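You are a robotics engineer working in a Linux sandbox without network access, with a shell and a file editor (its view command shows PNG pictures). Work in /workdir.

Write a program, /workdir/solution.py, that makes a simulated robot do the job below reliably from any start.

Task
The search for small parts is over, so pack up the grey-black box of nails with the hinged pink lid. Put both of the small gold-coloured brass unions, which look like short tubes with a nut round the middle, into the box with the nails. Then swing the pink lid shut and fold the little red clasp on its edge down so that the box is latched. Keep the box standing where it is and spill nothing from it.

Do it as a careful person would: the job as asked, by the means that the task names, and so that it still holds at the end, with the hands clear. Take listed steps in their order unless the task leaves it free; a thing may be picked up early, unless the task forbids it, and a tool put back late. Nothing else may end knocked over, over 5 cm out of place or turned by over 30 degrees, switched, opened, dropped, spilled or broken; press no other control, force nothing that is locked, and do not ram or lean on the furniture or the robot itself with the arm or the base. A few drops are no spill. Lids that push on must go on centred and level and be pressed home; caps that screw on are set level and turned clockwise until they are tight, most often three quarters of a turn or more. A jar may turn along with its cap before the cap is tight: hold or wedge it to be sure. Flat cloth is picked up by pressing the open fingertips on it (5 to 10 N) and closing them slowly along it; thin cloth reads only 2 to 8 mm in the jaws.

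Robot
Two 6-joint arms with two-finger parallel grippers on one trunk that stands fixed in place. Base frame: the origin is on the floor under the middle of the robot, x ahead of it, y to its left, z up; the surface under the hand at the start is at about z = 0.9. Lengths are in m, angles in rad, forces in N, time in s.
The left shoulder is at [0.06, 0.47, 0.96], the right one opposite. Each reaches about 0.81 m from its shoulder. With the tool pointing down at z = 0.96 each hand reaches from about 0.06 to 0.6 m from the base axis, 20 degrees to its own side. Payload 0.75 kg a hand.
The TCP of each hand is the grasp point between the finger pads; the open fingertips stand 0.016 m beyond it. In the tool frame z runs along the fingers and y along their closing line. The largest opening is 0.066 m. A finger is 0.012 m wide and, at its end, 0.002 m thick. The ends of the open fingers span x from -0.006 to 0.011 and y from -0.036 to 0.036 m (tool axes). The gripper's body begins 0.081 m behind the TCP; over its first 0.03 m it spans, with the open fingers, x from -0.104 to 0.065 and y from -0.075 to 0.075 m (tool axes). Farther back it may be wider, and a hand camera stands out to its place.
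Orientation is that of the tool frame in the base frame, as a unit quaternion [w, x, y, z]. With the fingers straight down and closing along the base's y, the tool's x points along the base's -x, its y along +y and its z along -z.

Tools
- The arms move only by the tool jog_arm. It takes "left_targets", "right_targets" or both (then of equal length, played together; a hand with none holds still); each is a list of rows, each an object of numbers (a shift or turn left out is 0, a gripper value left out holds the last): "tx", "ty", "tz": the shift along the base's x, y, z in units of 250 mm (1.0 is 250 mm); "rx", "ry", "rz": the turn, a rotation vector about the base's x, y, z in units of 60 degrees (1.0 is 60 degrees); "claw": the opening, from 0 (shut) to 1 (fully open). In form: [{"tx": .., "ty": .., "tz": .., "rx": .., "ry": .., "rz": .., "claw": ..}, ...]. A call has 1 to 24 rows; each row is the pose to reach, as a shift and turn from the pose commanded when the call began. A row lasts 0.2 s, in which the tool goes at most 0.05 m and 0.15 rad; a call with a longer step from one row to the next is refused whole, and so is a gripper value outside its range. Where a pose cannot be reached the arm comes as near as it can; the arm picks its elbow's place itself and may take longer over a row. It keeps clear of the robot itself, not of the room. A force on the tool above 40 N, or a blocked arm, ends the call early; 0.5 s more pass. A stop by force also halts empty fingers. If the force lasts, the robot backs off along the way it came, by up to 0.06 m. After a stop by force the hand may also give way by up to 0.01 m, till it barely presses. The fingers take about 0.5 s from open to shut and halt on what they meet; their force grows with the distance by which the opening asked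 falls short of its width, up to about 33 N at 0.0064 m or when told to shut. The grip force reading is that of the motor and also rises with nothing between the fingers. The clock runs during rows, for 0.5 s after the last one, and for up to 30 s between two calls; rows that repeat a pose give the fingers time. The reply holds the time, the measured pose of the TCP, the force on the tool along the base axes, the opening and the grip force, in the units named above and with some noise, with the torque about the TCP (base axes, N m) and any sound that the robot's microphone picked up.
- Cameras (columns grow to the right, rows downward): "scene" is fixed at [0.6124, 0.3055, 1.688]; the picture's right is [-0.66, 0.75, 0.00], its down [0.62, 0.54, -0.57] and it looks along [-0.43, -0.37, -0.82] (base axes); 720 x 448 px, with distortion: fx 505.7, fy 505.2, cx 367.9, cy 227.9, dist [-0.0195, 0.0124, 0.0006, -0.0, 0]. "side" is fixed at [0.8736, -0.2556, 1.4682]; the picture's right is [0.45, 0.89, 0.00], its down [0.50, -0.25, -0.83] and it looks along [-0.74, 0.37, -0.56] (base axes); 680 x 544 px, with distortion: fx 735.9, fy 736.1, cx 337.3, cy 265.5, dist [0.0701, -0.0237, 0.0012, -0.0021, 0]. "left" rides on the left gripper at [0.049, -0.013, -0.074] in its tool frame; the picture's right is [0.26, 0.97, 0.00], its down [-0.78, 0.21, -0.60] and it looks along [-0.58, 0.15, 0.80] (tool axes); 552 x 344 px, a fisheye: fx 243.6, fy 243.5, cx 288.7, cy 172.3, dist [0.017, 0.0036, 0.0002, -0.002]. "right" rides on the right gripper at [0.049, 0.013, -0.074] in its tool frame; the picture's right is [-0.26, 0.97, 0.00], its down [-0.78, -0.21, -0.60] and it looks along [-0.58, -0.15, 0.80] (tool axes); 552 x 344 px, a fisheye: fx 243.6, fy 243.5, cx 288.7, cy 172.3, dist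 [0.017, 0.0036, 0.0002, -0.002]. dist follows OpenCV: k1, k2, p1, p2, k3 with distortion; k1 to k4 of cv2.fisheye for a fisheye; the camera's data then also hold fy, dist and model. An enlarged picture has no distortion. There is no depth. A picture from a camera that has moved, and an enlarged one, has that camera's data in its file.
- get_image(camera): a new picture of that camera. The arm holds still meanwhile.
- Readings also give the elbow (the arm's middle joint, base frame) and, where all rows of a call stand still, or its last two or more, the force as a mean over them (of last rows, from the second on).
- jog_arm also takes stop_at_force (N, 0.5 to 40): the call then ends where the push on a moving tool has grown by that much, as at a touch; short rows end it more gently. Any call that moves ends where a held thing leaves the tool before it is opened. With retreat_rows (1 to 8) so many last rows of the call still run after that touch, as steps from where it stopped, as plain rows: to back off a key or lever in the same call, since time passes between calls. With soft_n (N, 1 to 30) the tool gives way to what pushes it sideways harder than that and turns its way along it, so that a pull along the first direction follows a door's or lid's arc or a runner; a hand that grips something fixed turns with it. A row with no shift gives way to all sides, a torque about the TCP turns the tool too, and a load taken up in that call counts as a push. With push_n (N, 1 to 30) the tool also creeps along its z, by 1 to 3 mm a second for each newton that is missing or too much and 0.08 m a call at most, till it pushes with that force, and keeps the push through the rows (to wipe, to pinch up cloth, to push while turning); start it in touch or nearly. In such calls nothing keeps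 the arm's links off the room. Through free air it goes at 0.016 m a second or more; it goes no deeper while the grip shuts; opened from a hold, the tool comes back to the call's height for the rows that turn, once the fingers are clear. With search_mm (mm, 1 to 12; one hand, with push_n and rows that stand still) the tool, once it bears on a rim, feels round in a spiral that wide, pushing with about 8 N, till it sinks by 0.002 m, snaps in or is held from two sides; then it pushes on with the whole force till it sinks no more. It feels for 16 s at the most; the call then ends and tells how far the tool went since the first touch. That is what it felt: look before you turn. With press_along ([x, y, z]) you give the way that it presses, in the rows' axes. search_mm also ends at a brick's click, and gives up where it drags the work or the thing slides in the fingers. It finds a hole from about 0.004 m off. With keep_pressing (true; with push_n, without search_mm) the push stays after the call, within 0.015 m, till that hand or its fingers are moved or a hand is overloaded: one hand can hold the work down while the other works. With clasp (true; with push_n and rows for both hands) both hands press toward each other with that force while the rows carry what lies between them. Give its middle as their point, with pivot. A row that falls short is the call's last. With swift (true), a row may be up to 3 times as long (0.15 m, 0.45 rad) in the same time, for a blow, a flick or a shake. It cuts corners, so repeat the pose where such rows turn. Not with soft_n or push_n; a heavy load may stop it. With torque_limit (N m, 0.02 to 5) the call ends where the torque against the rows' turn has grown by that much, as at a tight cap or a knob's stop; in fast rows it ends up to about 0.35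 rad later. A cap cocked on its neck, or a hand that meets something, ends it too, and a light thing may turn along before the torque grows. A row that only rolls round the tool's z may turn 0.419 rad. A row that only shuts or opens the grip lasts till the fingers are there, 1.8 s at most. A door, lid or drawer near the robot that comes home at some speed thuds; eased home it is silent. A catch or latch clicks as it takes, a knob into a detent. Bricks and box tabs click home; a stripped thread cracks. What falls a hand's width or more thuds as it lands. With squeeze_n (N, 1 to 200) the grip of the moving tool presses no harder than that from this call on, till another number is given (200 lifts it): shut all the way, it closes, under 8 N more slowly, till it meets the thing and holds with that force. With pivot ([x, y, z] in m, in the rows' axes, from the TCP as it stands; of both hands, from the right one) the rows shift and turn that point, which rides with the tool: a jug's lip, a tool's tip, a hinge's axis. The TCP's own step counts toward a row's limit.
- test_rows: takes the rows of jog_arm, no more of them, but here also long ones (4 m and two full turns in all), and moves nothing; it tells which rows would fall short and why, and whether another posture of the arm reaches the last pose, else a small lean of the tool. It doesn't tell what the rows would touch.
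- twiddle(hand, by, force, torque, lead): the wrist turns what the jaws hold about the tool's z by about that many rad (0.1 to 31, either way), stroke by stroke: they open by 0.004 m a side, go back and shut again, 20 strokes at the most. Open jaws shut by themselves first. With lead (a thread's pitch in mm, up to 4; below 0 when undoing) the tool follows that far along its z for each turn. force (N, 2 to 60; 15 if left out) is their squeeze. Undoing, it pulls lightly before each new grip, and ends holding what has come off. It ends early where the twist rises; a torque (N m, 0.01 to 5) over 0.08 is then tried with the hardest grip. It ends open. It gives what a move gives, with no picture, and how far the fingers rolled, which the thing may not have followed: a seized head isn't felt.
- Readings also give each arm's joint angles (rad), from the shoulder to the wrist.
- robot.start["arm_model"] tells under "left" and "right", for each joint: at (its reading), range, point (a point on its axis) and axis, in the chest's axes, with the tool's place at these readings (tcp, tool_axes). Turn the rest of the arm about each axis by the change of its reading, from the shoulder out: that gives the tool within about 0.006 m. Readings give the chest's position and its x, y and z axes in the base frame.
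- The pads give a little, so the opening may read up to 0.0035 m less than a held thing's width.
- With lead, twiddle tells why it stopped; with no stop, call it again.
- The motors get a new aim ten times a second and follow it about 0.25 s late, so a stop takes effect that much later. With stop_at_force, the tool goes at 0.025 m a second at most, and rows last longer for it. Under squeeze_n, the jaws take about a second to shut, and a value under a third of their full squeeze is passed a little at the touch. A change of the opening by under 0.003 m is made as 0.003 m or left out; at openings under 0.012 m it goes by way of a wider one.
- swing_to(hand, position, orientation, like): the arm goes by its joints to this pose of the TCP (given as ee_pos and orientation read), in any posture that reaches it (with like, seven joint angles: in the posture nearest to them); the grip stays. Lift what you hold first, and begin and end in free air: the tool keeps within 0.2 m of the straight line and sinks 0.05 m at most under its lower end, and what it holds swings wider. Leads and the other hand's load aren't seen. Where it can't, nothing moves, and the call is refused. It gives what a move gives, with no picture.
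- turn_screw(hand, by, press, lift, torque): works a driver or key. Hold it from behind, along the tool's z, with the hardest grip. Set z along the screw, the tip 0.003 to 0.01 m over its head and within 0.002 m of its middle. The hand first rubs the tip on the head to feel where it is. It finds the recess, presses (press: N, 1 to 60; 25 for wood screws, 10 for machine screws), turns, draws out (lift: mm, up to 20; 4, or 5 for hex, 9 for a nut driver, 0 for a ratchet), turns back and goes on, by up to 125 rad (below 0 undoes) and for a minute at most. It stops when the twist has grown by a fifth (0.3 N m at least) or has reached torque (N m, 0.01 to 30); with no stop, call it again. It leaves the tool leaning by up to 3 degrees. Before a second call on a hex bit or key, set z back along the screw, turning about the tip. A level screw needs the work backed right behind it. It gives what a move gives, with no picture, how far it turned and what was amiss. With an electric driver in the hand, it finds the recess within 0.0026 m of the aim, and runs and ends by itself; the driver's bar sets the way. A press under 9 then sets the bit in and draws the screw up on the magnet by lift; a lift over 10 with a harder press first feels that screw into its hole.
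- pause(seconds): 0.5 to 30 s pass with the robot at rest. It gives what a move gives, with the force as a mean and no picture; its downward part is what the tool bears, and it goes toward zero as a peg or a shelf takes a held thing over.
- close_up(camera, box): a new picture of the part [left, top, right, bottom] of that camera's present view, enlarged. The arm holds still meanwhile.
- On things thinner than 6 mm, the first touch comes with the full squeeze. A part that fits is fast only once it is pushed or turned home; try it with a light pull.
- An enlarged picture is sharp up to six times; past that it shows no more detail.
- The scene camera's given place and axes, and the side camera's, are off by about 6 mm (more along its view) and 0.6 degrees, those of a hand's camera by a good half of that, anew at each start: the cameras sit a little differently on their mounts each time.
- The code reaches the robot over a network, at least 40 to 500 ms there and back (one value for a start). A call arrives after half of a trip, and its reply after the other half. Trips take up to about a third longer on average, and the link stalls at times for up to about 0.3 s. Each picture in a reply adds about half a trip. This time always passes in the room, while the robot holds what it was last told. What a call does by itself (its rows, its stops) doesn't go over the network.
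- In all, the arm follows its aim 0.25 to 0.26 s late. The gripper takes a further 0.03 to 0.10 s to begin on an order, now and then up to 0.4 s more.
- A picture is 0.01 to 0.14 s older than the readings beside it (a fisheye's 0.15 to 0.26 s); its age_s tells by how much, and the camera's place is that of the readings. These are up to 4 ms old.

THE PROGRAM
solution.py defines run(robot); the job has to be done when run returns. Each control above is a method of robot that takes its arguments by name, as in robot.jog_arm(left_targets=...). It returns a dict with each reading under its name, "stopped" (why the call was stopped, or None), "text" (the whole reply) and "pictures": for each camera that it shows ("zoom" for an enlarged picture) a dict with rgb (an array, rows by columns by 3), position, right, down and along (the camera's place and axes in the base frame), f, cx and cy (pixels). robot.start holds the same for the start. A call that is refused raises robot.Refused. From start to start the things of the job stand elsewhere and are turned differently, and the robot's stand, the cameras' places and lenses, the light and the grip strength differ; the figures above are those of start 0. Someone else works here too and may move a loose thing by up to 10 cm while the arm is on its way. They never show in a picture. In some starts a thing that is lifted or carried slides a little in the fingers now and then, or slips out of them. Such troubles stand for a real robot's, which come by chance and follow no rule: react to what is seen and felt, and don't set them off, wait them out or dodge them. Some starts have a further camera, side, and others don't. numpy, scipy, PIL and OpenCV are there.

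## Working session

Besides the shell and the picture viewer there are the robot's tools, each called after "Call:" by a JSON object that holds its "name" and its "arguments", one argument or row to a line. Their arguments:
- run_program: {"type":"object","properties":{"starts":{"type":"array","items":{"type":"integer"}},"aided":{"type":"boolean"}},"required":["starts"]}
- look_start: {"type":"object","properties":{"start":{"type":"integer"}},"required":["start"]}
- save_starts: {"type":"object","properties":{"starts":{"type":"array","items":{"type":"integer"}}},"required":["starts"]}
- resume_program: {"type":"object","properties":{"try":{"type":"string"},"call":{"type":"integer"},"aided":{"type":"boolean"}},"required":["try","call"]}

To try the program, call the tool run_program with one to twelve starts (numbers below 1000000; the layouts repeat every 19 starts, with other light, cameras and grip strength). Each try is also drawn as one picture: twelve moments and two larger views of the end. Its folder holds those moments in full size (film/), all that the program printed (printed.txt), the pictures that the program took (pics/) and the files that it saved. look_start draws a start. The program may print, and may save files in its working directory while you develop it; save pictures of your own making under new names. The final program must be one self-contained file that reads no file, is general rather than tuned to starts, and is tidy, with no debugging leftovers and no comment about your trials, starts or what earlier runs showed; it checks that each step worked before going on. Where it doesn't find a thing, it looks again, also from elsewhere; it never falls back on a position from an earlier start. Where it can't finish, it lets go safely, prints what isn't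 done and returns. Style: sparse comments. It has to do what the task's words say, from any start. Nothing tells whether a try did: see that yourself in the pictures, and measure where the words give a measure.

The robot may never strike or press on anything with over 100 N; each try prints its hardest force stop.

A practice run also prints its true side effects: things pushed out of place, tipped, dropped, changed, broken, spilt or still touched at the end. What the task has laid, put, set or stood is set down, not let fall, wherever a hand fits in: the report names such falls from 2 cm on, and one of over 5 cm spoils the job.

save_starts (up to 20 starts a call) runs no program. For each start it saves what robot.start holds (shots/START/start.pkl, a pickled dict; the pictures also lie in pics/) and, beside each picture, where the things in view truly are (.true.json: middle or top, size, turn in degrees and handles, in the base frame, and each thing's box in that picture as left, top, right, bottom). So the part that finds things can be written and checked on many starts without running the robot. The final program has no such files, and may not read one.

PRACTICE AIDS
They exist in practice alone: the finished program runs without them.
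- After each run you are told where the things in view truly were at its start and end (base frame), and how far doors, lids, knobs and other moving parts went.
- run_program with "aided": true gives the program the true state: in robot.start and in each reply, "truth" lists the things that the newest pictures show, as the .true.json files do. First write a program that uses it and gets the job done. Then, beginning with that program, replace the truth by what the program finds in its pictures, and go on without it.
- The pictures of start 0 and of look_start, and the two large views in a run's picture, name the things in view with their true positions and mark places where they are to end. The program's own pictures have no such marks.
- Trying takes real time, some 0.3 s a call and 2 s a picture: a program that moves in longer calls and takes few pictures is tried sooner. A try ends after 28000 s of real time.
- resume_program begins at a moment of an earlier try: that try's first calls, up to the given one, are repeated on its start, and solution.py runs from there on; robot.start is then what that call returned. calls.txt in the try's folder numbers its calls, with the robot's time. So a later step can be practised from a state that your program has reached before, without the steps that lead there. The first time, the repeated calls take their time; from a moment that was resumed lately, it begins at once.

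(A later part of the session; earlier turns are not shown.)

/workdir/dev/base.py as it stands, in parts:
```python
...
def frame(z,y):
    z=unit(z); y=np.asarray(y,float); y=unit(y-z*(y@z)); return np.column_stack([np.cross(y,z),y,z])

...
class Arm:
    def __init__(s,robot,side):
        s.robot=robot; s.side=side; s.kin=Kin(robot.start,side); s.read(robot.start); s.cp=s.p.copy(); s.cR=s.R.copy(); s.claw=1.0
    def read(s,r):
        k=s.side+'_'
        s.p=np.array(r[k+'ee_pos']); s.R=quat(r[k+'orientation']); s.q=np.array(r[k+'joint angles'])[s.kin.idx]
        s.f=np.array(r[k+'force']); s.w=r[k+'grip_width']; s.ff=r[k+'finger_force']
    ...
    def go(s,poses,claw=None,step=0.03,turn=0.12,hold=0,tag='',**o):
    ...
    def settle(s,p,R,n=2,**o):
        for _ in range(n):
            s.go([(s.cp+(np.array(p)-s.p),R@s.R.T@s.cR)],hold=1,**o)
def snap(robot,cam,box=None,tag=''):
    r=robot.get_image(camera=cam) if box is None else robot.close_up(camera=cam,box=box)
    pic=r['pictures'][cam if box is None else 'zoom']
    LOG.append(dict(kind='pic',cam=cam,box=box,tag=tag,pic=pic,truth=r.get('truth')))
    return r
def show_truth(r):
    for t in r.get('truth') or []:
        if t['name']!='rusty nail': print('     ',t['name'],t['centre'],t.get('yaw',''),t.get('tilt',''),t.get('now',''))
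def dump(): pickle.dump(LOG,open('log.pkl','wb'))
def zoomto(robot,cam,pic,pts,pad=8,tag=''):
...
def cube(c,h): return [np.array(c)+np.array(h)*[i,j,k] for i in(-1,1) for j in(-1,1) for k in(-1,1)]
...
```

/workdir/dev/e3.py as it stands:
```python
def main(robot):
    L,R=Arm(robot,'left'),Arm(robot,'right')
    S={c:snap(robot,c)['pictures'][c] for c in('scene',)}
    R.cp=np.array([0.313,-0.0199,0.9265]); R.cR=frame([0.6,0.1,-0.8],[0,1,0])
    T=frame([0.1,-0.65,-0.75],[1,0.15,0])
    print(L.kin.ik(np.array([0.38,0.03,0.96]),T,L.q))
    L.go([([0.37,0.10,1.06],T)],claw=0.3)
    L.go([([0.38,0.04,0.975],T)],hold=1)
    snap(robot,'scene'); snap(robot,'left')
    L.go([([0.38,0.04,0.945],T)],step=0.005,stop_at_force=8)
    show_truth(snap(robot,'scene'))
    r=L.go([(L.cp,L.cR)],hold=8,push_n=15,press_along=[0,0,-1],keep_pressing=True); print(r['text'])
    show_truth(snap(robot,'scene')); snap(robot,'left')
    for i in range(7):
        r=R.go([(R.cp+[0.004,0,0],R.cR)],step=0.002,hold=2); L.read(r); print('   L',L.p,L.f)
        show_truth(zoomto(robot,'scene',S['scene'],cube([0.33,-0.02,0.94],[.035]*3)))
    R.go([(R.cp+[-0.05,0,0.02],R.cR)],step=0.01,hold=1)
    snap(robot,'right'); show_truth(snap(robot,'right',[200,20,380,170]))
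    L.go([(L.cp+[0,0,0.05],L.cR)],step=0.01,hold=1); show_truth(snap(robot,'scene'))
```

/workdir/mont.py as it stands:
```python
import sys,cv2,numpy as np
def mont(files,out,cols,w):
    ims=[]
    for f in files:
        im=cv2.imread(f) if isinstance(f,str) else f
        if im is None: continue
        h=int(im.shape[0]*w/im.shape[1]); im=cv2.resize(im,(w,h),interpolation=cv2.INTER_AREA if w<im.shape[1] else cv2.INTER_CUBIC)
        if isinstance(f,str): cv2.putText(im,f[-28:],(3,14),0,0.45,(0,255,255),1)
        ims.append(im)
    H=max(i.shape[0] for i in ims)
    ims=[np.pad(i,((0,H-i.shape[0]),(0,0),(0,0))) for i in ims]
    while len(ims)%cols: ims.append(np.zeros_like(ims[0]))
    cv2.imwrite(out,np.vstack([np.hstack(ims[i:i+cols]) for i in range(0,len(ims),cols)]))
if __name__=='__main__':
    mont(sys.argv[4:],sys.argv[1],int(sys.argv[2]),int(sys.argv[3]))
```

```bash
cd /workdir; d=$(ls -d runs/* | tail -1); grep -v -e union -e 'box lid' $d/printed.txt;  python3 mont.py v/a.png 4 450 $(ls $d/pics/*.png | grep -v 000_)
```

```text
[ 0.80191351  0.33107917  1.62988412  0.65914698  0.67090282 -1.03888871]
 t=68.1 left cmd [0.37 0.1  1.06] err mm [-1.9  3.  -2.6] deg [ 0.6  1.2 -0.6] q [ 0.68  0.07  1.65  0.58  0.96 -0.97] F [-12.5   9.5  -4.5] w 0.0194 0.1 []
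 t=69.7 left cmd [0.38  0.04  0.975] err mm [-2.3  4.6 -1.4] deg [ 0.5  1.  -0.7] q [ 0.78  0.29  1.64  0.65  0.74 -1.04] F [-11.  12.   0.] w 0.0194 0.0 []
 t=72.0 left cmd [0.38  0.04  0.945] err mm [ 0.2  1.3 21.8] deg [-0.2  0.8 -0.4] q [ 0.78  0.3   1.65  0.68  0.7  -1.07] F [-3.7  3.2 -3.7] w 0.0193 0.2 ["stopped in row 5 (left hand): the force on the tool changed by as much as was asked; the commanded pose now lies on the row's line, as far along as the tool got"]
      nail box [0.379, -0.015, 0.917] -83.0 0 
      nail box clasp [0.33, -0.021, 0.934]   10.2
      teal wash tub [0.62, 0.05, 0.935] -90.0 0 
      counting scale tare button [0.584, -0.205, 0.919]   -0.0
      counting scale [0.67, -0.15, 0.909] -90.0 0 
      wheel bearing box [0.615, -0.18, 0.72] -93.0 0 
      small ring spanner [0.694, 0.282, 0.903] 82.0 0 
 t=74.7 left cmd [0.38  0.04  0.945] err mm [ 2.5 -2.4 21.7] deg [-2.5 -0.6 -0.2] q [ 0.78  0.3   1.67  0.74  0.66 -1.13] F [ 6.  -4.3 19.4] w 0.0196 0.5 []
time: 74.7
left_ee_pos: [0.3825, 0.0376, 0.9667]
left_orientation: [0.284, 0.607, 0.702, -0.242]
left_force: [6.0, -4.3, 19.4]
left_mean force: [4.59, -2.67, 13.73]
left_still pressing with: 15
left_torque: [0.21, 0.39, -0.34]
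left_grip_width: 0.0196
left_finger_force: 0.5
left_joint angles: [0.777, 0.304, 0.0, 1.67, 0.745, 0.656, -1.134]
left_elbow: [0.164, 0.3671, 1.2289]
right_ee_pos: [0.309, -0.0223, 0.9371]
right_orientation: [0.313, -0.02, 0.948, 0.043]
right_force: [-0.7, -5.7, -1.1]
right_mean force: [-1.2, -5.3, -1.65]
right_torque: [0.33, -0.02, 0.24]
right_grip_width: 0.0059
right_finger_force: 0.0
right_joint angles: [1.276, 0.4, 0.0, 1.569, -0.703, 0.986, 1.58]
right_elbow: [0.11, -0.3059, 1.213]
left joints allow a turn about the tool's z of: [1.92, -4.189]
chest position: [-0.0002, 0.0001, 0.9599]
chest axes: [[1.0, 0.0, 0.0003], [0.0, 1.0, -0.0001], [-0.0003, 0.0001, 1.0]]
      nail box [0.381, -0.02, 0.917] -83.0 0 
      nail box clasp [0.333, -0.025, 0.934]   10.3
      teal wash tub [0.62, 0.05, 0.935] -90.0 0 
      counting scale tare button [0.584, -0.205, 0.919]   -0.0
      counting scale [0.67, -0.15, 0.909] -90.0 0 
      wheel bearing box [0.615, -0.18, 0.72] -93.0 0 
      small ring spanner [0.694, 0.282, 0.903] 82.0 0 
 t=77.0 right cmd [ 0.317  -0.0199  0.9265] err mm [-5.8 -3.2 10.7] deg [-0.8  0.2  0.6] q [ 1.27  0.4   1.57 -0.7   0.98  1.57] F [-2.7 -6.9  0. ] w 0.0661 0.1 []
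   L [0.3826 0.0375 0.9666] [ 5.3 -3.4 19.4]
      nail box [0.381, -0.02, 0.917] -83.0 0 
      nail box clasp [0.333, -0.026, 0.934]   10.3
      teal wash tub [0.62, 0.05, 0.935] -90.0 0 
      counting scale tare button [0.584, -0.205, 0.919]   -0.0
      counting scale [0.67, -0.15, 0.909] -90.0 0 
      wheel bearing box [0.615, -0.18, 0.72] -93.0 0 
      small ring spanner [0.694, 0.282, 0.903] 82.0 0 
 t=79.0 right cmd [ 0.321  -0.0199  0.9265] err mm [-4.7 -4.7 11. ] deg [-0.8  0.2  0.5] q [ 1.26  0.4   1.57 -0.7   0.98  1.56] F [-4.5 -6.8 -1.1] w 0.0661 0.0 []
   L [0.3826 0.0374 0.9666] [ 2.  -0.6 18.5]
      nail box [0.381, -0.02, 0.917] -83.0 0 
      nail box clasp [0.333, -0.026, 0.934]   10.3
      teal wash tub [0.62, 0.05, 0.935] -90.0 0 
      counting scale tare button [0.584, -0.205, 0.919]   -0.0
      counting scale [0.67, -0.15, 0.909] -90.0 0 
      wheel bearing box [0.615, -0.18, 0.72] -93.0 0 
      small ring spanner [0.694, 0.282, 0.903] 82.0 0 
 t=80.9 right cmd [ 0.325  -0.0199  0.9265] err mm [-6.4 -5.  12.3] deg [-0.8  0.4  0.6] q [ 1.25  0.4   1.56 -0.7   0.98  1.54] F [ -6.4 -12.8  -0.2] w 0.0657 0.0 []
   L [0.3828 0.0372 0.9666] [ 5.5 -2.3 20.5]
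      nail box [0.381, -0.02, 0.917] -83.0 0 
      nail box clasp [0.333, -0.026, 0.934]   10.3
      teal wash tub [0.62, 0.05, 0.935] -90.0 0 
      counting scale tare button [0.584, -0.205, 0.919]   -0.0
      counting scale [0.67, -0.15, 0.909] -90.0 0 
      wheel bearing box [0.615, -0.18, 0.72] -93.0 0 
      small ring spanner [0.694, 0.282, 0.903] 82.0 0 
 t=82.8 right cmd [ 0.329  -0.0199  0.9265] err mm [-9.9 -4.7 12.4] deg [-1.   0.5  0.9] q [ 1.25  0.4   1.56 -0.69  0.98  1.53] F [-10.9 -17.9   0.4] w 0.0653 0.0 []
   L [0.383  0.0374 0.9666] [ 4.7 -2.4 19.4]
      nail box [0.381, -0.02, 0.917] -83.0 0 
      nail box clasp [0.333, -0.026, 0.934]   10.3
      teal wash tub [0.62, 0.05, 0.935] -90.0 0 
      counting scale tare button [0.584, -0.205, 0.919]   -0.0
      counting scale [0.67, -0.15, 0.909] -90.0 0 
      wheel bearing box [0.615, -0.18, 0.72] -93.0 0 
      small ring spanner [0.694, 0.282, 0.903] 82.0 0 
 t=84.8 right cmd [ 0.333  -0.0199  0.9265] err mm [-11.7  -3.4  12.1] deg [-1.   0.5  1.2] q [ 1.24  0.4   1.55 -0.69  0.97  1.52] F [-12.8 -18.1  -0.2] w 0.0655 0.1 []
   L [0.3848 0.0384 0.9667] [ 5.1 -0.8 19. ]
      nail box [0.383, -0.019, 0.917] -84.0 0 
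      nail box clasp [0.335, -0.024, 0.934]   10.3
      teal wash tub [0.62, 0.05, 0.935] -90.0 0 
      counting scale tare button [0.584, -0.205, 0.919]   -0.0
      counting scale [0.67, -0.15, 0.909] -90.0 0 
      wheel bearing box [0.615, -0.18, 0.72] -93.0 0 
      small ring spanner [0.694, 0.282, 0.903] 82.0 0 
 t=86.8 right cmd [ 0.337  -0.0199  0.9265] err mm [-13.5  -1.9  12.1] deg [-0.9  0.6  1.2] q [ 1.24  0.41  1.54 -0.68  0.97  1.51] F [-10.5 -12.1   2. ] w 0.0655 0.1 []
   L [0.3872 0.0398 0.9665] [ 5.4  0.6 18.7]
      nail box [0.385, -0.018, 0.917] -84.0 0 
      nail box clasp [0.337, -0.023, 0.934]   10.3
      teal wash tub [0.62, 0.05, 0.935] -90.0 0 
      counting scale tare button [0.584, -0.205, 0.919]   -0.0
      counting scale [0.67, -0.15, 0.909] -90.0 0 
      wheel bearing box [0.615, -0.18, 0.72] -93.0 0 
      small ring spanner [0.694, 0.282, 0.903] 82.0 0 
      white packing bag [0.8, 0.204, 1.013]   
 t=88.7 right cmd [ 0.341  -0.0199  0.9265] err mm [-15.   -0.9  12.2] deg [-1.   0.5  1.4] q [ 1.24  0.42  1.54 -0.68  0.97  1.51] F [-15.4 -19.6  -0.1] w 0.0653 0.1 []
   L [0.3889 0.0406 0.9664] [ 5.2  1.2 20.9]
      nail box [0.387, -0.017, 0.917] -85.0 0 
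      nail box clasp [0.339, -0.022, 0.934]   10.3
      teal wash tub [0.62, 0.05, 0.935] -90.0 0 
      counting scale tare button [0.584, -0.205, 0.919]   -0.0
      counting scale [0.67, -0.15, 0.909] -90.0 0 
      wheel bearing box [0.615, -0.18, 0.72] -93.0 0 
      small ring spanner [0.694, 0.282, 0.903] 82.0 0 
      white packing bag [0.8, 0.204, 1.013]   
 t=91.2 right cmd [ 0.291  -0.0199  0.9465] err mm [-2.5  0.5 -1.3] deg [-1.5  0.4  0.3] q [ 1.32  0.39  1.56 -0.69  1.04  1.58] F [ 6.  18.2 -3.5] w 0.0661 0.1 []
      nail box [0.387, -0.017, 0.917] -85.0 0 
      nail box clasp [0.339, -0.022, 0.934]   10.3
      blanking disc [0.414, 0.0, 0.913] -88.0 14 
      teal wash tub [0.62, 0.05, 0.935] -90.0 0 
      counting scale tare button [0.584, -0.205, 0.919]   -0.0
      counting scale [0.67, -0.15, 0.909] -90.0 0 
      wheel bearing box [0.615, -0.18, 0.72] -93.0 0 
      white packing bag [0.8, 0.204, 1.013]   
 t=93.8 left cmd [0.38  0.04  0.995] err mm [ -1.2   2.4 -22.4] deg [ 1.1  1.7 -0.7] q [ 0.78  0.3   1.62  0.64  0.75 -1.01] F [-3.3  3.8 -8. ] w 0.0194 0.0 []
      nail box [0.379, -0.014, 0.917] -83.0 0 
      nail box clasp [0.331, -0.02, 0.934]   10.3
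      blanking disc [0.406, 0.004, 0.913] -87.0 14 
      teal wash tub [0.62, 0.05, 0.935] -90.0 0 
      counting scale tare button [0.584, -0.205, 0.919]   -0.0
      counting scale [0.67, -0.15, 0.909] -90.0 0 
      wheel bearing box [0.615, -0.18, 0.72] -93.0 0 
```

View /workdir/v/a.png

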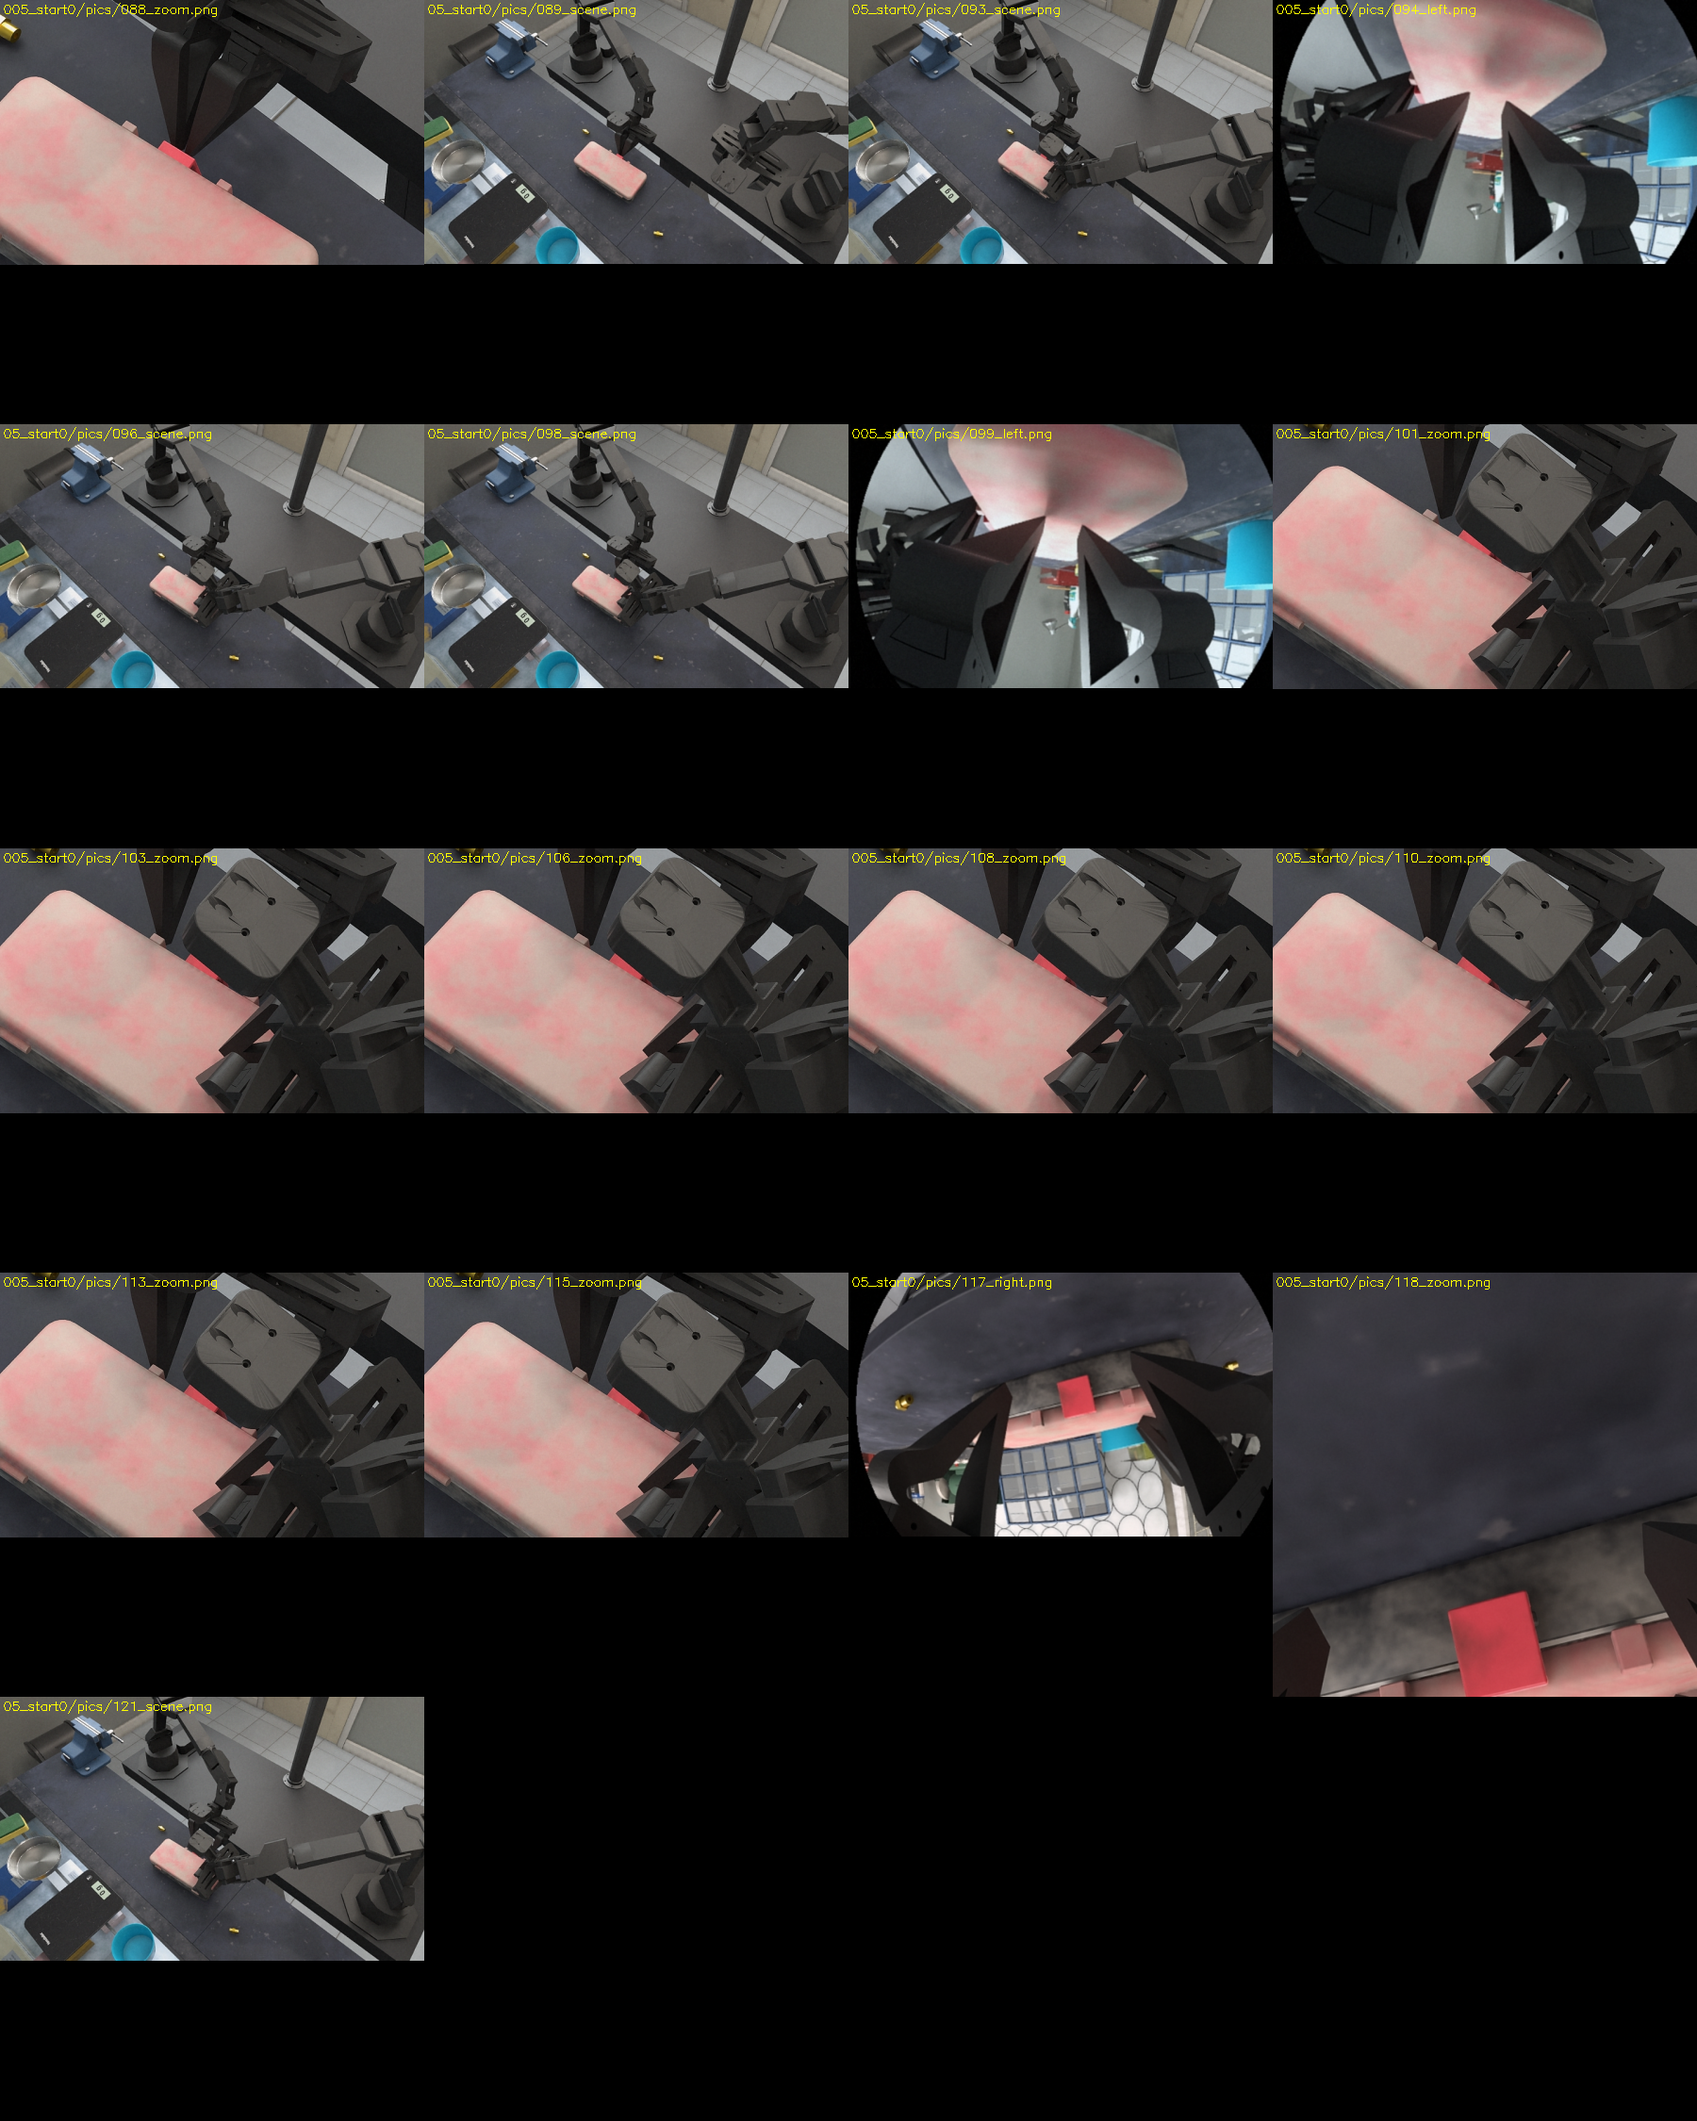

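```bash
cd /workdir; python3 - <<'E'
s=open('dev/base.py').read()
s=s.replace("s.claw=1.0","s.claw=min(1.0,s.w/0.066)")
s=s.replace("""    for t in r.get('truth') or []:
        if t['name']!='rusty nail': print('     ',t['name'],t['centre'],t.get('yaw',''),t.get('tilt',''),t.get('now',''))""",
"""    print('     ',[(t['name'][9:],t['centre'],t.get('yaw',t.get('now')),t.get('tilt','')) for t in r.get('truth') or [] if t['name'] in('nail box','nail box clasp')])""")
open('dev/base.py','w').write(s)
s=open('dev/e3.py').read()
s=s.replace("; print(r['text'])","").replace("range(7)","range(8)").replace("show_truth(zoomto(robot,'scene',S['scene'],cube([0.33,-0.02,0.94],[.035]*3)))","show_truth(snap(robot,'scene'))")
open('dev/e3.py','w').write(s)
E
cat dev/base.py dev/e3.py > solution.py
```

```text
(no output)
```

Call:
{"name": "resume_program", "arguments": {
  "try": "runs/004_start0",
  "call": 76,
  "aided": true
}}

```text
start 0: the program ran to its end; ended at 96 s after 31 calls; force stops 0; side effects: none; picture: runs/006_start0/film.png
truly, at the start (base frame, m): brass union middle [0.422, 0.201, 0.906], turned 118.0 degrees; nail box middle [0.359, -0.03, 0.917], turned -90.0 degrees; brass union middle [0.323, -0.183, 0.906], turned 96.0 degrees; nail box lid middle [0.454, -0.03, 0.935], turned to 166.0 degrees (shut 0.0, open 166.0); nail box clasp middle [0.507, -0.03, 0.953], turned to 60.0 degrees (shut 0.0, open 60.0); rusty nail middle [0.339, 0.034, 0.914], turned -65.0 degrees; rusty nail middle [0.343, 0.025, 0.917], turned -128.0 degrees; rusty nail middle [0.328, 0.032, 0.906], turned -88.0 degrees; rusty nail middle [0.359, 0.033, 0.916], turned 45.0 degrees; rusty nail middle [0.338, 0.03, 0.909], turned -124.0 degrees;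 rusty nail middle [0.352, 0.029, 0.913], turned 120.0 degrees; rusty nail middle [0.349, 0.029, 0.91], turned 67.0 degrees; rusty nail middle [0.339, 0.03, 0.906], turned 93.0 degrees; rusty nail middle [0.348, 0.027, 0.906], turned -85.0 degrees; rusty nail middle [0.366, 0.027, 0.913], turned -77.0 degrees; rusty nail middle [0.358, 0.029, 0.909], turned -106.0 degrees
truly, at the end (base frame, m): brass union middle [0.422, 0.201, 0.906], turned 118.0 degrees; nail box middle [0.388, -0.011, 0.917], turned -75.0 degrees; brass union middle [0.323, -0.183, 0.906], turned 96.0 degrees; nail box lid middle [0.389, -0.011, 0.946], turned to -0.0 degrees (shut 0.0, open 166.0); nail box clasp middle [0.341, -0.024, 0.934], turned to 11.3 degrees (shut 0.0, open 60.0); rusty nail middle [0.387, 0.05, 0.915], turned -129.0 degrees; teal wash tub middle [0.62, 0.05, 0.935], turned -90.0 degrees; counting scale tare button middle [0.584, -0.205, 0.919], slid to -0.0 (shut 0.0, open 0.002); counting scale middle [0.67, -0.15, 0.909], turned -90.0 degrees; wheel bearing box middle [0.615, -0.18, 0.72], turned -93.0 degrees
truly, parts that move: nail box lid turns from 0 (shut) to 166 (open) degrees: 166 at the start, -0 to 166 on the way, -0 at the end; nail box clasp turns from 0 (shut) to 60 (open) degrees: 60 at the start, 8.2 to 60 on the way, 11.3 at the end; counting scale tare button slides from 0 (shut) to 2 (open) mm: -0 at the start, -0 to -0 on the way, -0 at the end
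  -0.7] w 0.0059 0.0 []
   L [0.3826 0.0374 0.9667] [ 1.7 -0.2 19.5]
      [('', [0.382, -0.02, 0.917], -83.0, 0), ('clasp', [0.333, -0.026, 0.934], 9.4, '')]
 t=80.9 right cmd [ 0.325  -0.0199  0.9265] err mm [-11.   -2.2  12.8] deg [-0.5  0.4  0.7] q [ 1.26  0.4   1.56 -0.69  0.98  1.55] F [ -8.6 -13.9   0.3] w 0.0059 0.1 []
   L [0.3833 0.0376 0.9667] [ 4.7 -2.9 20.9]
      [('', [0.383, -0.02, 0.917], -83.0, 0), ('clasp', [0.335, -0.026, 0.934], 9.1, '')]
 t=82.9 right cmd [ 0.329  -0.0199  0.9265] err mm [-12.1  -1.6  13.9] deg [-0.3  0.4  0.8] q [ 1.26  0.4   1.55 -0.69  0.98  1.54] F [-10.6 -14.5   1. ] w 0.0059 0.0 []
   L [0.3846 0.0378 0.9666] [ 6.5 -3.4 21. ]
      [('', [0.385, -0.02, 0.917], -82.0, 0), ('clasp', [0.338, -0.027, 0.934], 8.8, '')]
 t=84.8 right cmd [ 0.333  -0.0199  0.9265] err mm [-13.8  -0.6  13.2] deg [-0.5  0.5  1. ] q [ 1.25  0.41  1.54 -0.69  0.98  1.53] F [-13.3 -15.3   1.1] w 0.0059 0.0 []
   L [0.3862 0.0386 0.9665] [ 3.2 -0.9 20.4]
      [('', [0.388, -0.019, 0.917], -80.0, 0), ('clasp', [0.341, -0.027, 0.934], 8.5, '')]
 t=86.8 right cmd [ 0.337  -0.0199  0.9265] err mm [-14.6   0.5  14. ] deg [-0.5  0.6  0.9] q [ 1.24  0.41  1.53 -0.68  0.97  1.52] F [-11.2 -13.7   1.5] w 0.0059 0.0 []
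   L [0.388  0.0392 0.9667] [ 5.  -0.9 20.3]
      [('', [0.391, -0.017, 0.917], -79.0, 0), ('clasp', [0.344, -0.027, 0.934], 8.3, '')]
 t=88.7 right cmd [ 0.341  -0.0199  0.9265] err mm [-15.4   0.4  14.3] deg [-0.3  0.5  1.1] q [ 1.24  0.41  1.53 -0.68  0.97  1.52] F [-13.8 -15.5   0.5] w 0.0059 0.0 []
   L [0.3894 0.0401 0.9666] [ 6.2 -1.  20.2]
      [('', [0.394, -0.016, 0.917], -77.0, 0), ('clasp', [0.347, -0.027, 0.934], 8.2, '')]
 t=90.8 right cmd [ 0.345  -0.0199  0.9265] err mm [-16.1   2.9  15.2] deg [-0.2  0.5  1.3] q [ 1.23  0.42  1.52 -0.68  0.97  1.5 ] F [-14.1 -15.3   0.9] w 0.0063 1.1 []
   L [0.3907 0.0409 0.9664] [ 6.3 -1.  19.8]
      [('', [0.397, -0.015, 0.917], -76.0, 0), ('clasp', [0.35, -0.027, 0.934], 8.3, '')]
 t=93.2 right cmd [ 0.295  -0.0199  0.9465] err mm [-2.1 -0.9  0.3] deg [-1.6  0.4  0.4] q [ 1.31  0.39  1.55 -0.69  1.04  1.57] F [ 6.6 17.9 -3. ] w 0.0059 0.0 []
      [('', [0.397, -0.016, 0.917], -76.0, 0), ('clasp', [0.349, -0.028, 0.934], 11.4, '')]
 t=95.9 left cmd [0.38  0.04  0.995] err mm [ -0.8   2.8 -23.4] deg [ 0.8  1.8 -0.7] q [ 0.78  0.3   1.62  0.64  0.75 -1.02] F [-4.7  4.  -7.3] w 0.0194 0.1 []
      [('', [0.388, -0.011, 0.917], -75.0, 0), ('clasp', [0.341, -0.024, 0.934], 11.3, '')]
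```

```bash
cd /workdir; cat > dev/e4.py <<'E'
def both(robot,L,R,dl,dr,n,hold=2,**o):
    mk=lambda d,a:[dict(tx=float(d[0]*min(1,i/n)*4),ty=float(d[1]*min(1,i/n)*4),tz=float(d[2]*min(1,i/n)*4),claw=a.claw) for i in range(1,n+1+hold)]
    r=robot.jog_arm(left_targets=mk(dl,L),right_targets=mk(dr,R),**o); L.cp=L.cp+dl; R.cp=R.cp+dr; L.read(r); R.read(r)
    extra=[l for l in r['text'].split('\n') if not l.startswith(('left_','right_','chest','time')) and 'joints allow' not in l]
    print('L',L.p,((L.p-L.cp)*1e3).round(),r.get('left_mean force'),'R',R.p,((R.p-R.cp)*1e3).round(),r.get('right_mean force'),extra)
def main(robot):
    L,R=Arm(robot,'left'),Arm(robot,'right')
    TR=frame([-0.25,0.55,-0.8],[-1,-0.3,0]); TL=frame([0.62,-0.35,-0.7],[0.5,0.87,0])
    R.go([([0.42,-0.05,1.02],TR)],claw=0)
    R.go([([0.42,-0.02,0.97],TR)],hold=1); R.settle([0.414,-0.024,0.945],TR,2)
    snap(robot,'right')
    L.go([([0.27,0.02,1.03],TL)],claw=0)
    L.go([([0.278,-0.016,0.98],TL)],hold=1); L.settle([0.278,-0.016,0.975],TL,1)
    snap(robot,'left')
    L.go([(L.cp+[0.002,0,-0.022],L.cR),(L.cp+[0.008,0,-0.032],L.cR)],step=0.004,hold=1); L.settle([0.288,-0.016,0.941],TL,1)
    snap(robot,'left'); show_truth(snap(robot,'scene'))
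    for i in range(8):
        both(robot,L,R,np.array([0.005,0,0]),np.array([-0.005,0,0]),2,3)
        show_truth(snap(robot,'scene'))
    snap(robot,'left'); snap(robot,'right')
    both(robot,L,R,np.array([-0.06,0,0]),np.array([0.06,0,0]),8)
    show_truth(snap(robot,'scene')); snap(robot,'left')
E
cat dev/base.py dev/e4.py > solution.py
```

```text
(no output)
```

Call:
{"name": "resume_program", "arguments": {
  "try": "runs/003_start0",
  "call": 40,
  "aided": true
}}

```text
start 0: the program ran to its end; ended at 72 s after 34 calls; force stops 0; side effects: none; picture: runs/007_start0/film.png
truly, at the start (base frame, m): brass union middle [0.422, 0.201, 0.906], turned 118.0 degrees; nail box middle [0.359, -0.03, 0.917], turned -90.0 degrees; brass union middle [0.323, -0.183, 0.906], turned 96.0 degrees; nail box lid middle [0.454, -0.03, 0.935], turned to 166.0 degrees (shut 0.0, open 166.0); nail box clasp middle [0.507, -0.03, 0.953], turned to 60.0 degrees (shut 0.0, open 60.0); rusty nail middle [0.339, 0.034, 0.914], turned -65.0 degrees; rusty nail middle [0.343, 0.025, 0.917], turned -128.0 degrees; rusty nail middle [0.328, 0.032, 0.906], turned -88.0 degrees; rusty nail middle [0.359, 0.033, 0.916], turned 45.0 degrees; rusty nail middle [0.338, 0.03, 0.909], turned -124.0 degrees; rusty nail middle [0.352, 0.029, 0.913], turned 120.0 degrees; rusty nail middle [0.349, 0.029, 0.91], turned 67.0 degrees; rusty nail middle [0.339, 0.03, 0.906], turned 93.0 degrees; rusty nail middle [0.348, 0.027, 0.906], turned -85.0 degrees; rusty nail middle [0.366, 0.027, 0.913], turned -77.0 degrees; rusty nail middle [0.358, 0.029, 0.909], turned -106.0 degrees
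truly, at the end (base frame, m): brass union middle [0.422, 0.201, 0.906], turned 118.0 degrees; nail box middle [0.349, -0.018, 0.917], turned -91.0 degrees; brass union middle [0.323, -0.183, 0.906], turned 96.0 degrees; nail box lid middle [0.35, -0.018, 0.946], turned to -0.0 degrees (shut 0.0, open 166.0); nail box clasp middle [0.302, -0.017, 0.933], turned to -0.0 degrees (shut 0.0, open 60.0); teal wash tub middle [0.62, 0.05, 0.935], turned -90.0 degrees; counting scale tare button middle [0.584, -0.205, 0.919], slid to -0.0 (shut 0.0, open 0.002); counting scale middle [0.67, -0.15, 0.909], turned -90.0 degrees; wheel bearing box middle [0.615, -0.18, 0.72], turned -93.0 degrees; steel parts dish middle [0.65, -0.37, 0.921], turned -90.0 degrees; small ring spanner middle [0.694, 0.282, 0.903], turned 82.0 degrees; inner tube carton middle [0.815, 0.175, 0.958], turned -90.0 degrees; white packing bag middle [0.8, 0.204, 1.013]; gasket sheet box middle [0.795, 0.075, 0.71], turned -86.0 degrees; third sliding door middle [0.531, -0.027, 0.503], slid to 0.0 (shut 0.0, open 0.34); drive chain box middle [0.75, -0.25, 0.717], turned -90.0 degrees
truly, parts that move: nail box lid turns from 0 (shut) to 166 (open) degrees: 166 at the start, -0 to 166 on the way, -0 at the end; nail box clasp turns from 0 (shut) to 60 (open) degrees: 60 at the start, -0 to 60 on the way, -0 at the end; counting scale tare button slides from 0 (shut) to 2 (open) mm: -0 at the start, -0 to -0 on the way, -0 at the end; third sliding door slides from 0 (shut) to 340 (open) mm: 0 at the start, 0 to 0 on the way, 0 at the end
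 -0.85  0.78  1.33] F [-3.4 15.5  0.4] w 0.0 25.3 []
 t=50.2 left cmd [ 0.2866 -0.0221  0.9446] err mm [-1.9  1.6  4.8] deg [-0.2 -0.6 -0.9] q [ 1.34  0.36  1.67 -0.92  0.72  1.42] F [-0.9 -2.9  6. ] w 0.0 25.6 []
 t=51.3 left cmd [ 0.2899 -0.0176  0.9362] err mm [-1.5  1.3  4.9] deg [-0.6 -0.5 -0.9] q [ 1.32  0.36  1.68 -0.92  0.7   1.41] F [-1.6  0.3  4.2] w 0.0 25.7 []
      [('', [0.352, -0.017, 0.917], -87.0, 0), ('clasp', [0.299, -0.02, 0.939], 46.4, '')]
L [ 0.2936 -0.0141  0.9374] [-1.  4.  1.] [-3.87, 6.43, 2.87] R [ 0.4098 -0.0251  0.9331] [ 1. -3.  1.] [13.75, 9.63, 3.22] []
      [('', [0.351, -0.017, 0.917], -88.0, 0), ('clasp', [0.3, -0.019, 0.936], 24.4, '')]
L [ 0.2954 -0.0141  0.9368] [-5.  4.  1.] [-6.07, 10.13, 2.11] R [ 0.4061 -0.0257  0.926 ] [ 3. -3. -6.] [20.78, 14.36, 0.79] []
      [('', [0.347, -0.015, 0.917], -90.0, 0), ('clasp', [0.298, -0.015, 0.934], 9.7, '')]
L [ 0.2943 -0.016   0.9368] [-11.   2.   1.] [-10.4, 11.52, 2.68] R [ 0.4046 -0.0283  0.9262] [ 6. -6. -6.] [24.43, 15.25, 0.55] []
      [('', [0.345, -0.017, 0.917], -90.0, 0), ('clasp', [0.297, -0.017, 0.934], 8.8, '')]
L [ 0.2938 -0.019   0.9366] [-16.  -1.   0.] [-15.06, 16.91, 2.65] R [ 0.4039 -0.0314  0.926 ] [10. -9. -6.] [27.24, 14.48, 0.14] []
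      [('', [0.344, -0.02, 0.917], -91.0, 0), ('clasp', [0.296, -0.019, 0.934], 8.0, '')]
L [ 0.2935 -0.0229  0.9366] [-21.  -5.   0.] [-19.07, 17.75, 3.57] R [ 0.4034 -0.0346  0.926 ] [ 15. -12.  -6.] [29.68, 13.25, -0.12] []
      [('', [0.343, -0.024, 0.917], -90.0, 0), ('clasp', [0.295, -0.023, 0.934], 7.1, '')]
L [ 0.2928 -0.0247  0.9362] [-27.  -7.   0.] [-21.88, 16.68, 3.81] R [ 0.4026 -0.0368  0.9265] [ 19. -14.  -5.] [32.38, 13.31, -0.09] []
      [('', [0.343, -0.025, 0.917], -90.0, 1), ('clasp', [0.295, -0.025, 0.934], 6.5, '')]
L [ 0.2927 -0.0268  0.9351] [-32.  -9.  -1.] [-25.13, 16.42, 3.84] R [ 0.4011 -0.0385  0.929 ] [ 23. -16.  -3.] [34.71, 12.46, 0.87] ['heard: click']
      [('', [0.342, -0.027, 0.918], -90.0, 2), ('clasp', [0.295, -0.027, 0.933], -0.0, '')]
L [ 0.2926 -0.0278  0.9354] [-37. -10.  -1.] [-27.77, 17.14, 3.61] R [ 0.4008 -0.0398  0.9307] [ 27. -18.  -1.] [36.29, 11.24, 1.6] []
      [('', [0.342, -0.028, 0.919], -90.0, 3), ('clasp', [0.295, -0.028, 0.933], -0.0, '')]
L [ 0.2718 -0.0154  0.9211] [  2.   2. -15.] [4.94, -16.8, -3.87] R [ 0.4304 -0.0241  0.9418] [-3. -2. 10.] [-19.9, -14.97, -2.88] []
      [('', [0.349, -0.018, 0.917], -91.0, 0), ('clasp', [0.302, -0.017, 0.933], -0.0, '')]
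```

```bash
cd /workdir; d=$(ls -d runs/* | tail -1); head -16 $d/printed.txt;  python3 mont.py v/a.png 3 450 $(ls $d/pics/*.png | grep -e left -e right | grep -v 000_)
```

```text
 t=37.7 right cmd [ 0.42 -0.05  1.02] err mm [-2.7 -1.9  8.3] deg [ 1.6 -0.6  0.1] q [ 0.64  0.55  1.02  0.65  1.42 -1.31] F [-17.  -14.   -6.3] w 0.0 23.1 []
 t=39.2 right cmd [ 0.42 -0.02  0.97] err mm [-1.7 -2.3  8.9] deg [ 0.9 -0.3  0.5] q [ 0.69  0.65  1.    0.65  1.34 -1.32] F [-15.8 -15.8  -2.5] w 0.0 23.1 []
 t=40.5 right cmd [ 0.4157 -0.0217  0.9361] err mm [ 0.5 -1.7 13.2] deg [ 1.3 -0.9  0.3] q [ 0.69  0.66  1.09  0.65  1.26 -1.36] F [5.2 2.8 6. ] w 0.0 22.8 []
 t=41.7 right cmd [ 0.4135 -0.0223  0.9318] err mm [ 1.2 -1.9 13.3] deg [ 1.5 -1.   0.3] q [ 0.69  0.66  1.1   0.66  1.26 -1.37] F [1.8 0.7 4.5] w 0.0 22.5 []
 t=44.7 left cmd [0.27 0.02 1.03] err mm [-1.   6.5 -0.3] deg [ 0.7  0.2 -0.3] q [ 1.35  0.12  1.72 -0.75  0.87  1.19] F [-2.6 14.1 -2.5] w 0.0 25.1 []
 t=46.2 left cmd [ 0.278 -0.016  0.98 ] err mm [-0.6  6.1 -1.6] deg [ 0.7 -0.1 -0.7] q [ 1.35  0.29  1.66 -0.83  0.79  1.29] F [-4.  15.3 -0.4] w 0.0 25.5 []
 t=47.3 left cmd [ 0.2786 -0.0221  0.9766] err mm [ 0.6  6.5 -2.3] deg [ 0.5 -0.3 -0.7] q [ 1.35  0.31  1.65 -0.85  0.78  1.33] F [-3.4 15.5  0.4] w 0.0 25.3 []
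 t=50.2 left cmd [ 0.2866 -0.0221  0.9446] err mm [-1.9  1.6  4.8] deg [-0.2 -0.6 -0.9] q [ 1.34  0.36  1.67 -0.92  0.72  1.42] F [-0.9 -2.9  6. ] w 0.0 25.6 []
 t=51.3 left cmd [ 0.2899 -0.0176  0.9362] err mm [-1.5  1.3  4.9] deg [-0.6 -0.5 -0.9] q [ 1.32  0.36  1.68 -0.92  0.7   1.41] F [-1.6  0.3  4.2] w 0.0 25.7 []
      [('', [0.352, -0.017, 0.917], -87.0, 0), ('clasp', [0.299, -0.02, 0.939], 46.4, '')]
L [ 0.2936 -0.0141  0.9374] [-1.  4.  1.] [-3.87, 6.43, 2.87] R [ 0.4098 -0.0251  0.9331] [ 1. -3.  1.] [13.75, 9.63, 3.22] []
      [('', [0.351, -0.017, 0.917], -88.0, 0), ('clasp', [0.3, -0.019, 0.936], 24.4, '')]
L [ 0.2954 -0.0141  0.9368] [-5.  4.  1.] [-6.07, 10.13, 2.11] R [ 0.4061 -0.0257  0.926 ] [ 3. -3. -6.] [20.78, 14.36, 0.79] []
      [('', [0.347, -0.015, 0.917], -90.0, 0), ('clasp', [0.298, -0.015, 0.934], 9.7, '')]
L [ 0.2943 -0.016   0.9368] [-11.   2.   1.] [-10.4, 11.52, 2.68] R [ 0.4046 -0.0283  0.9262] [ 6. -6. -6.] [24.43, 15.25, 0.55] []
      [('', [0.345, -0.017, 0.917], -90.0, 0), ('clasp', [0.297, -0.017, 0.934], 8.8, '')]
```

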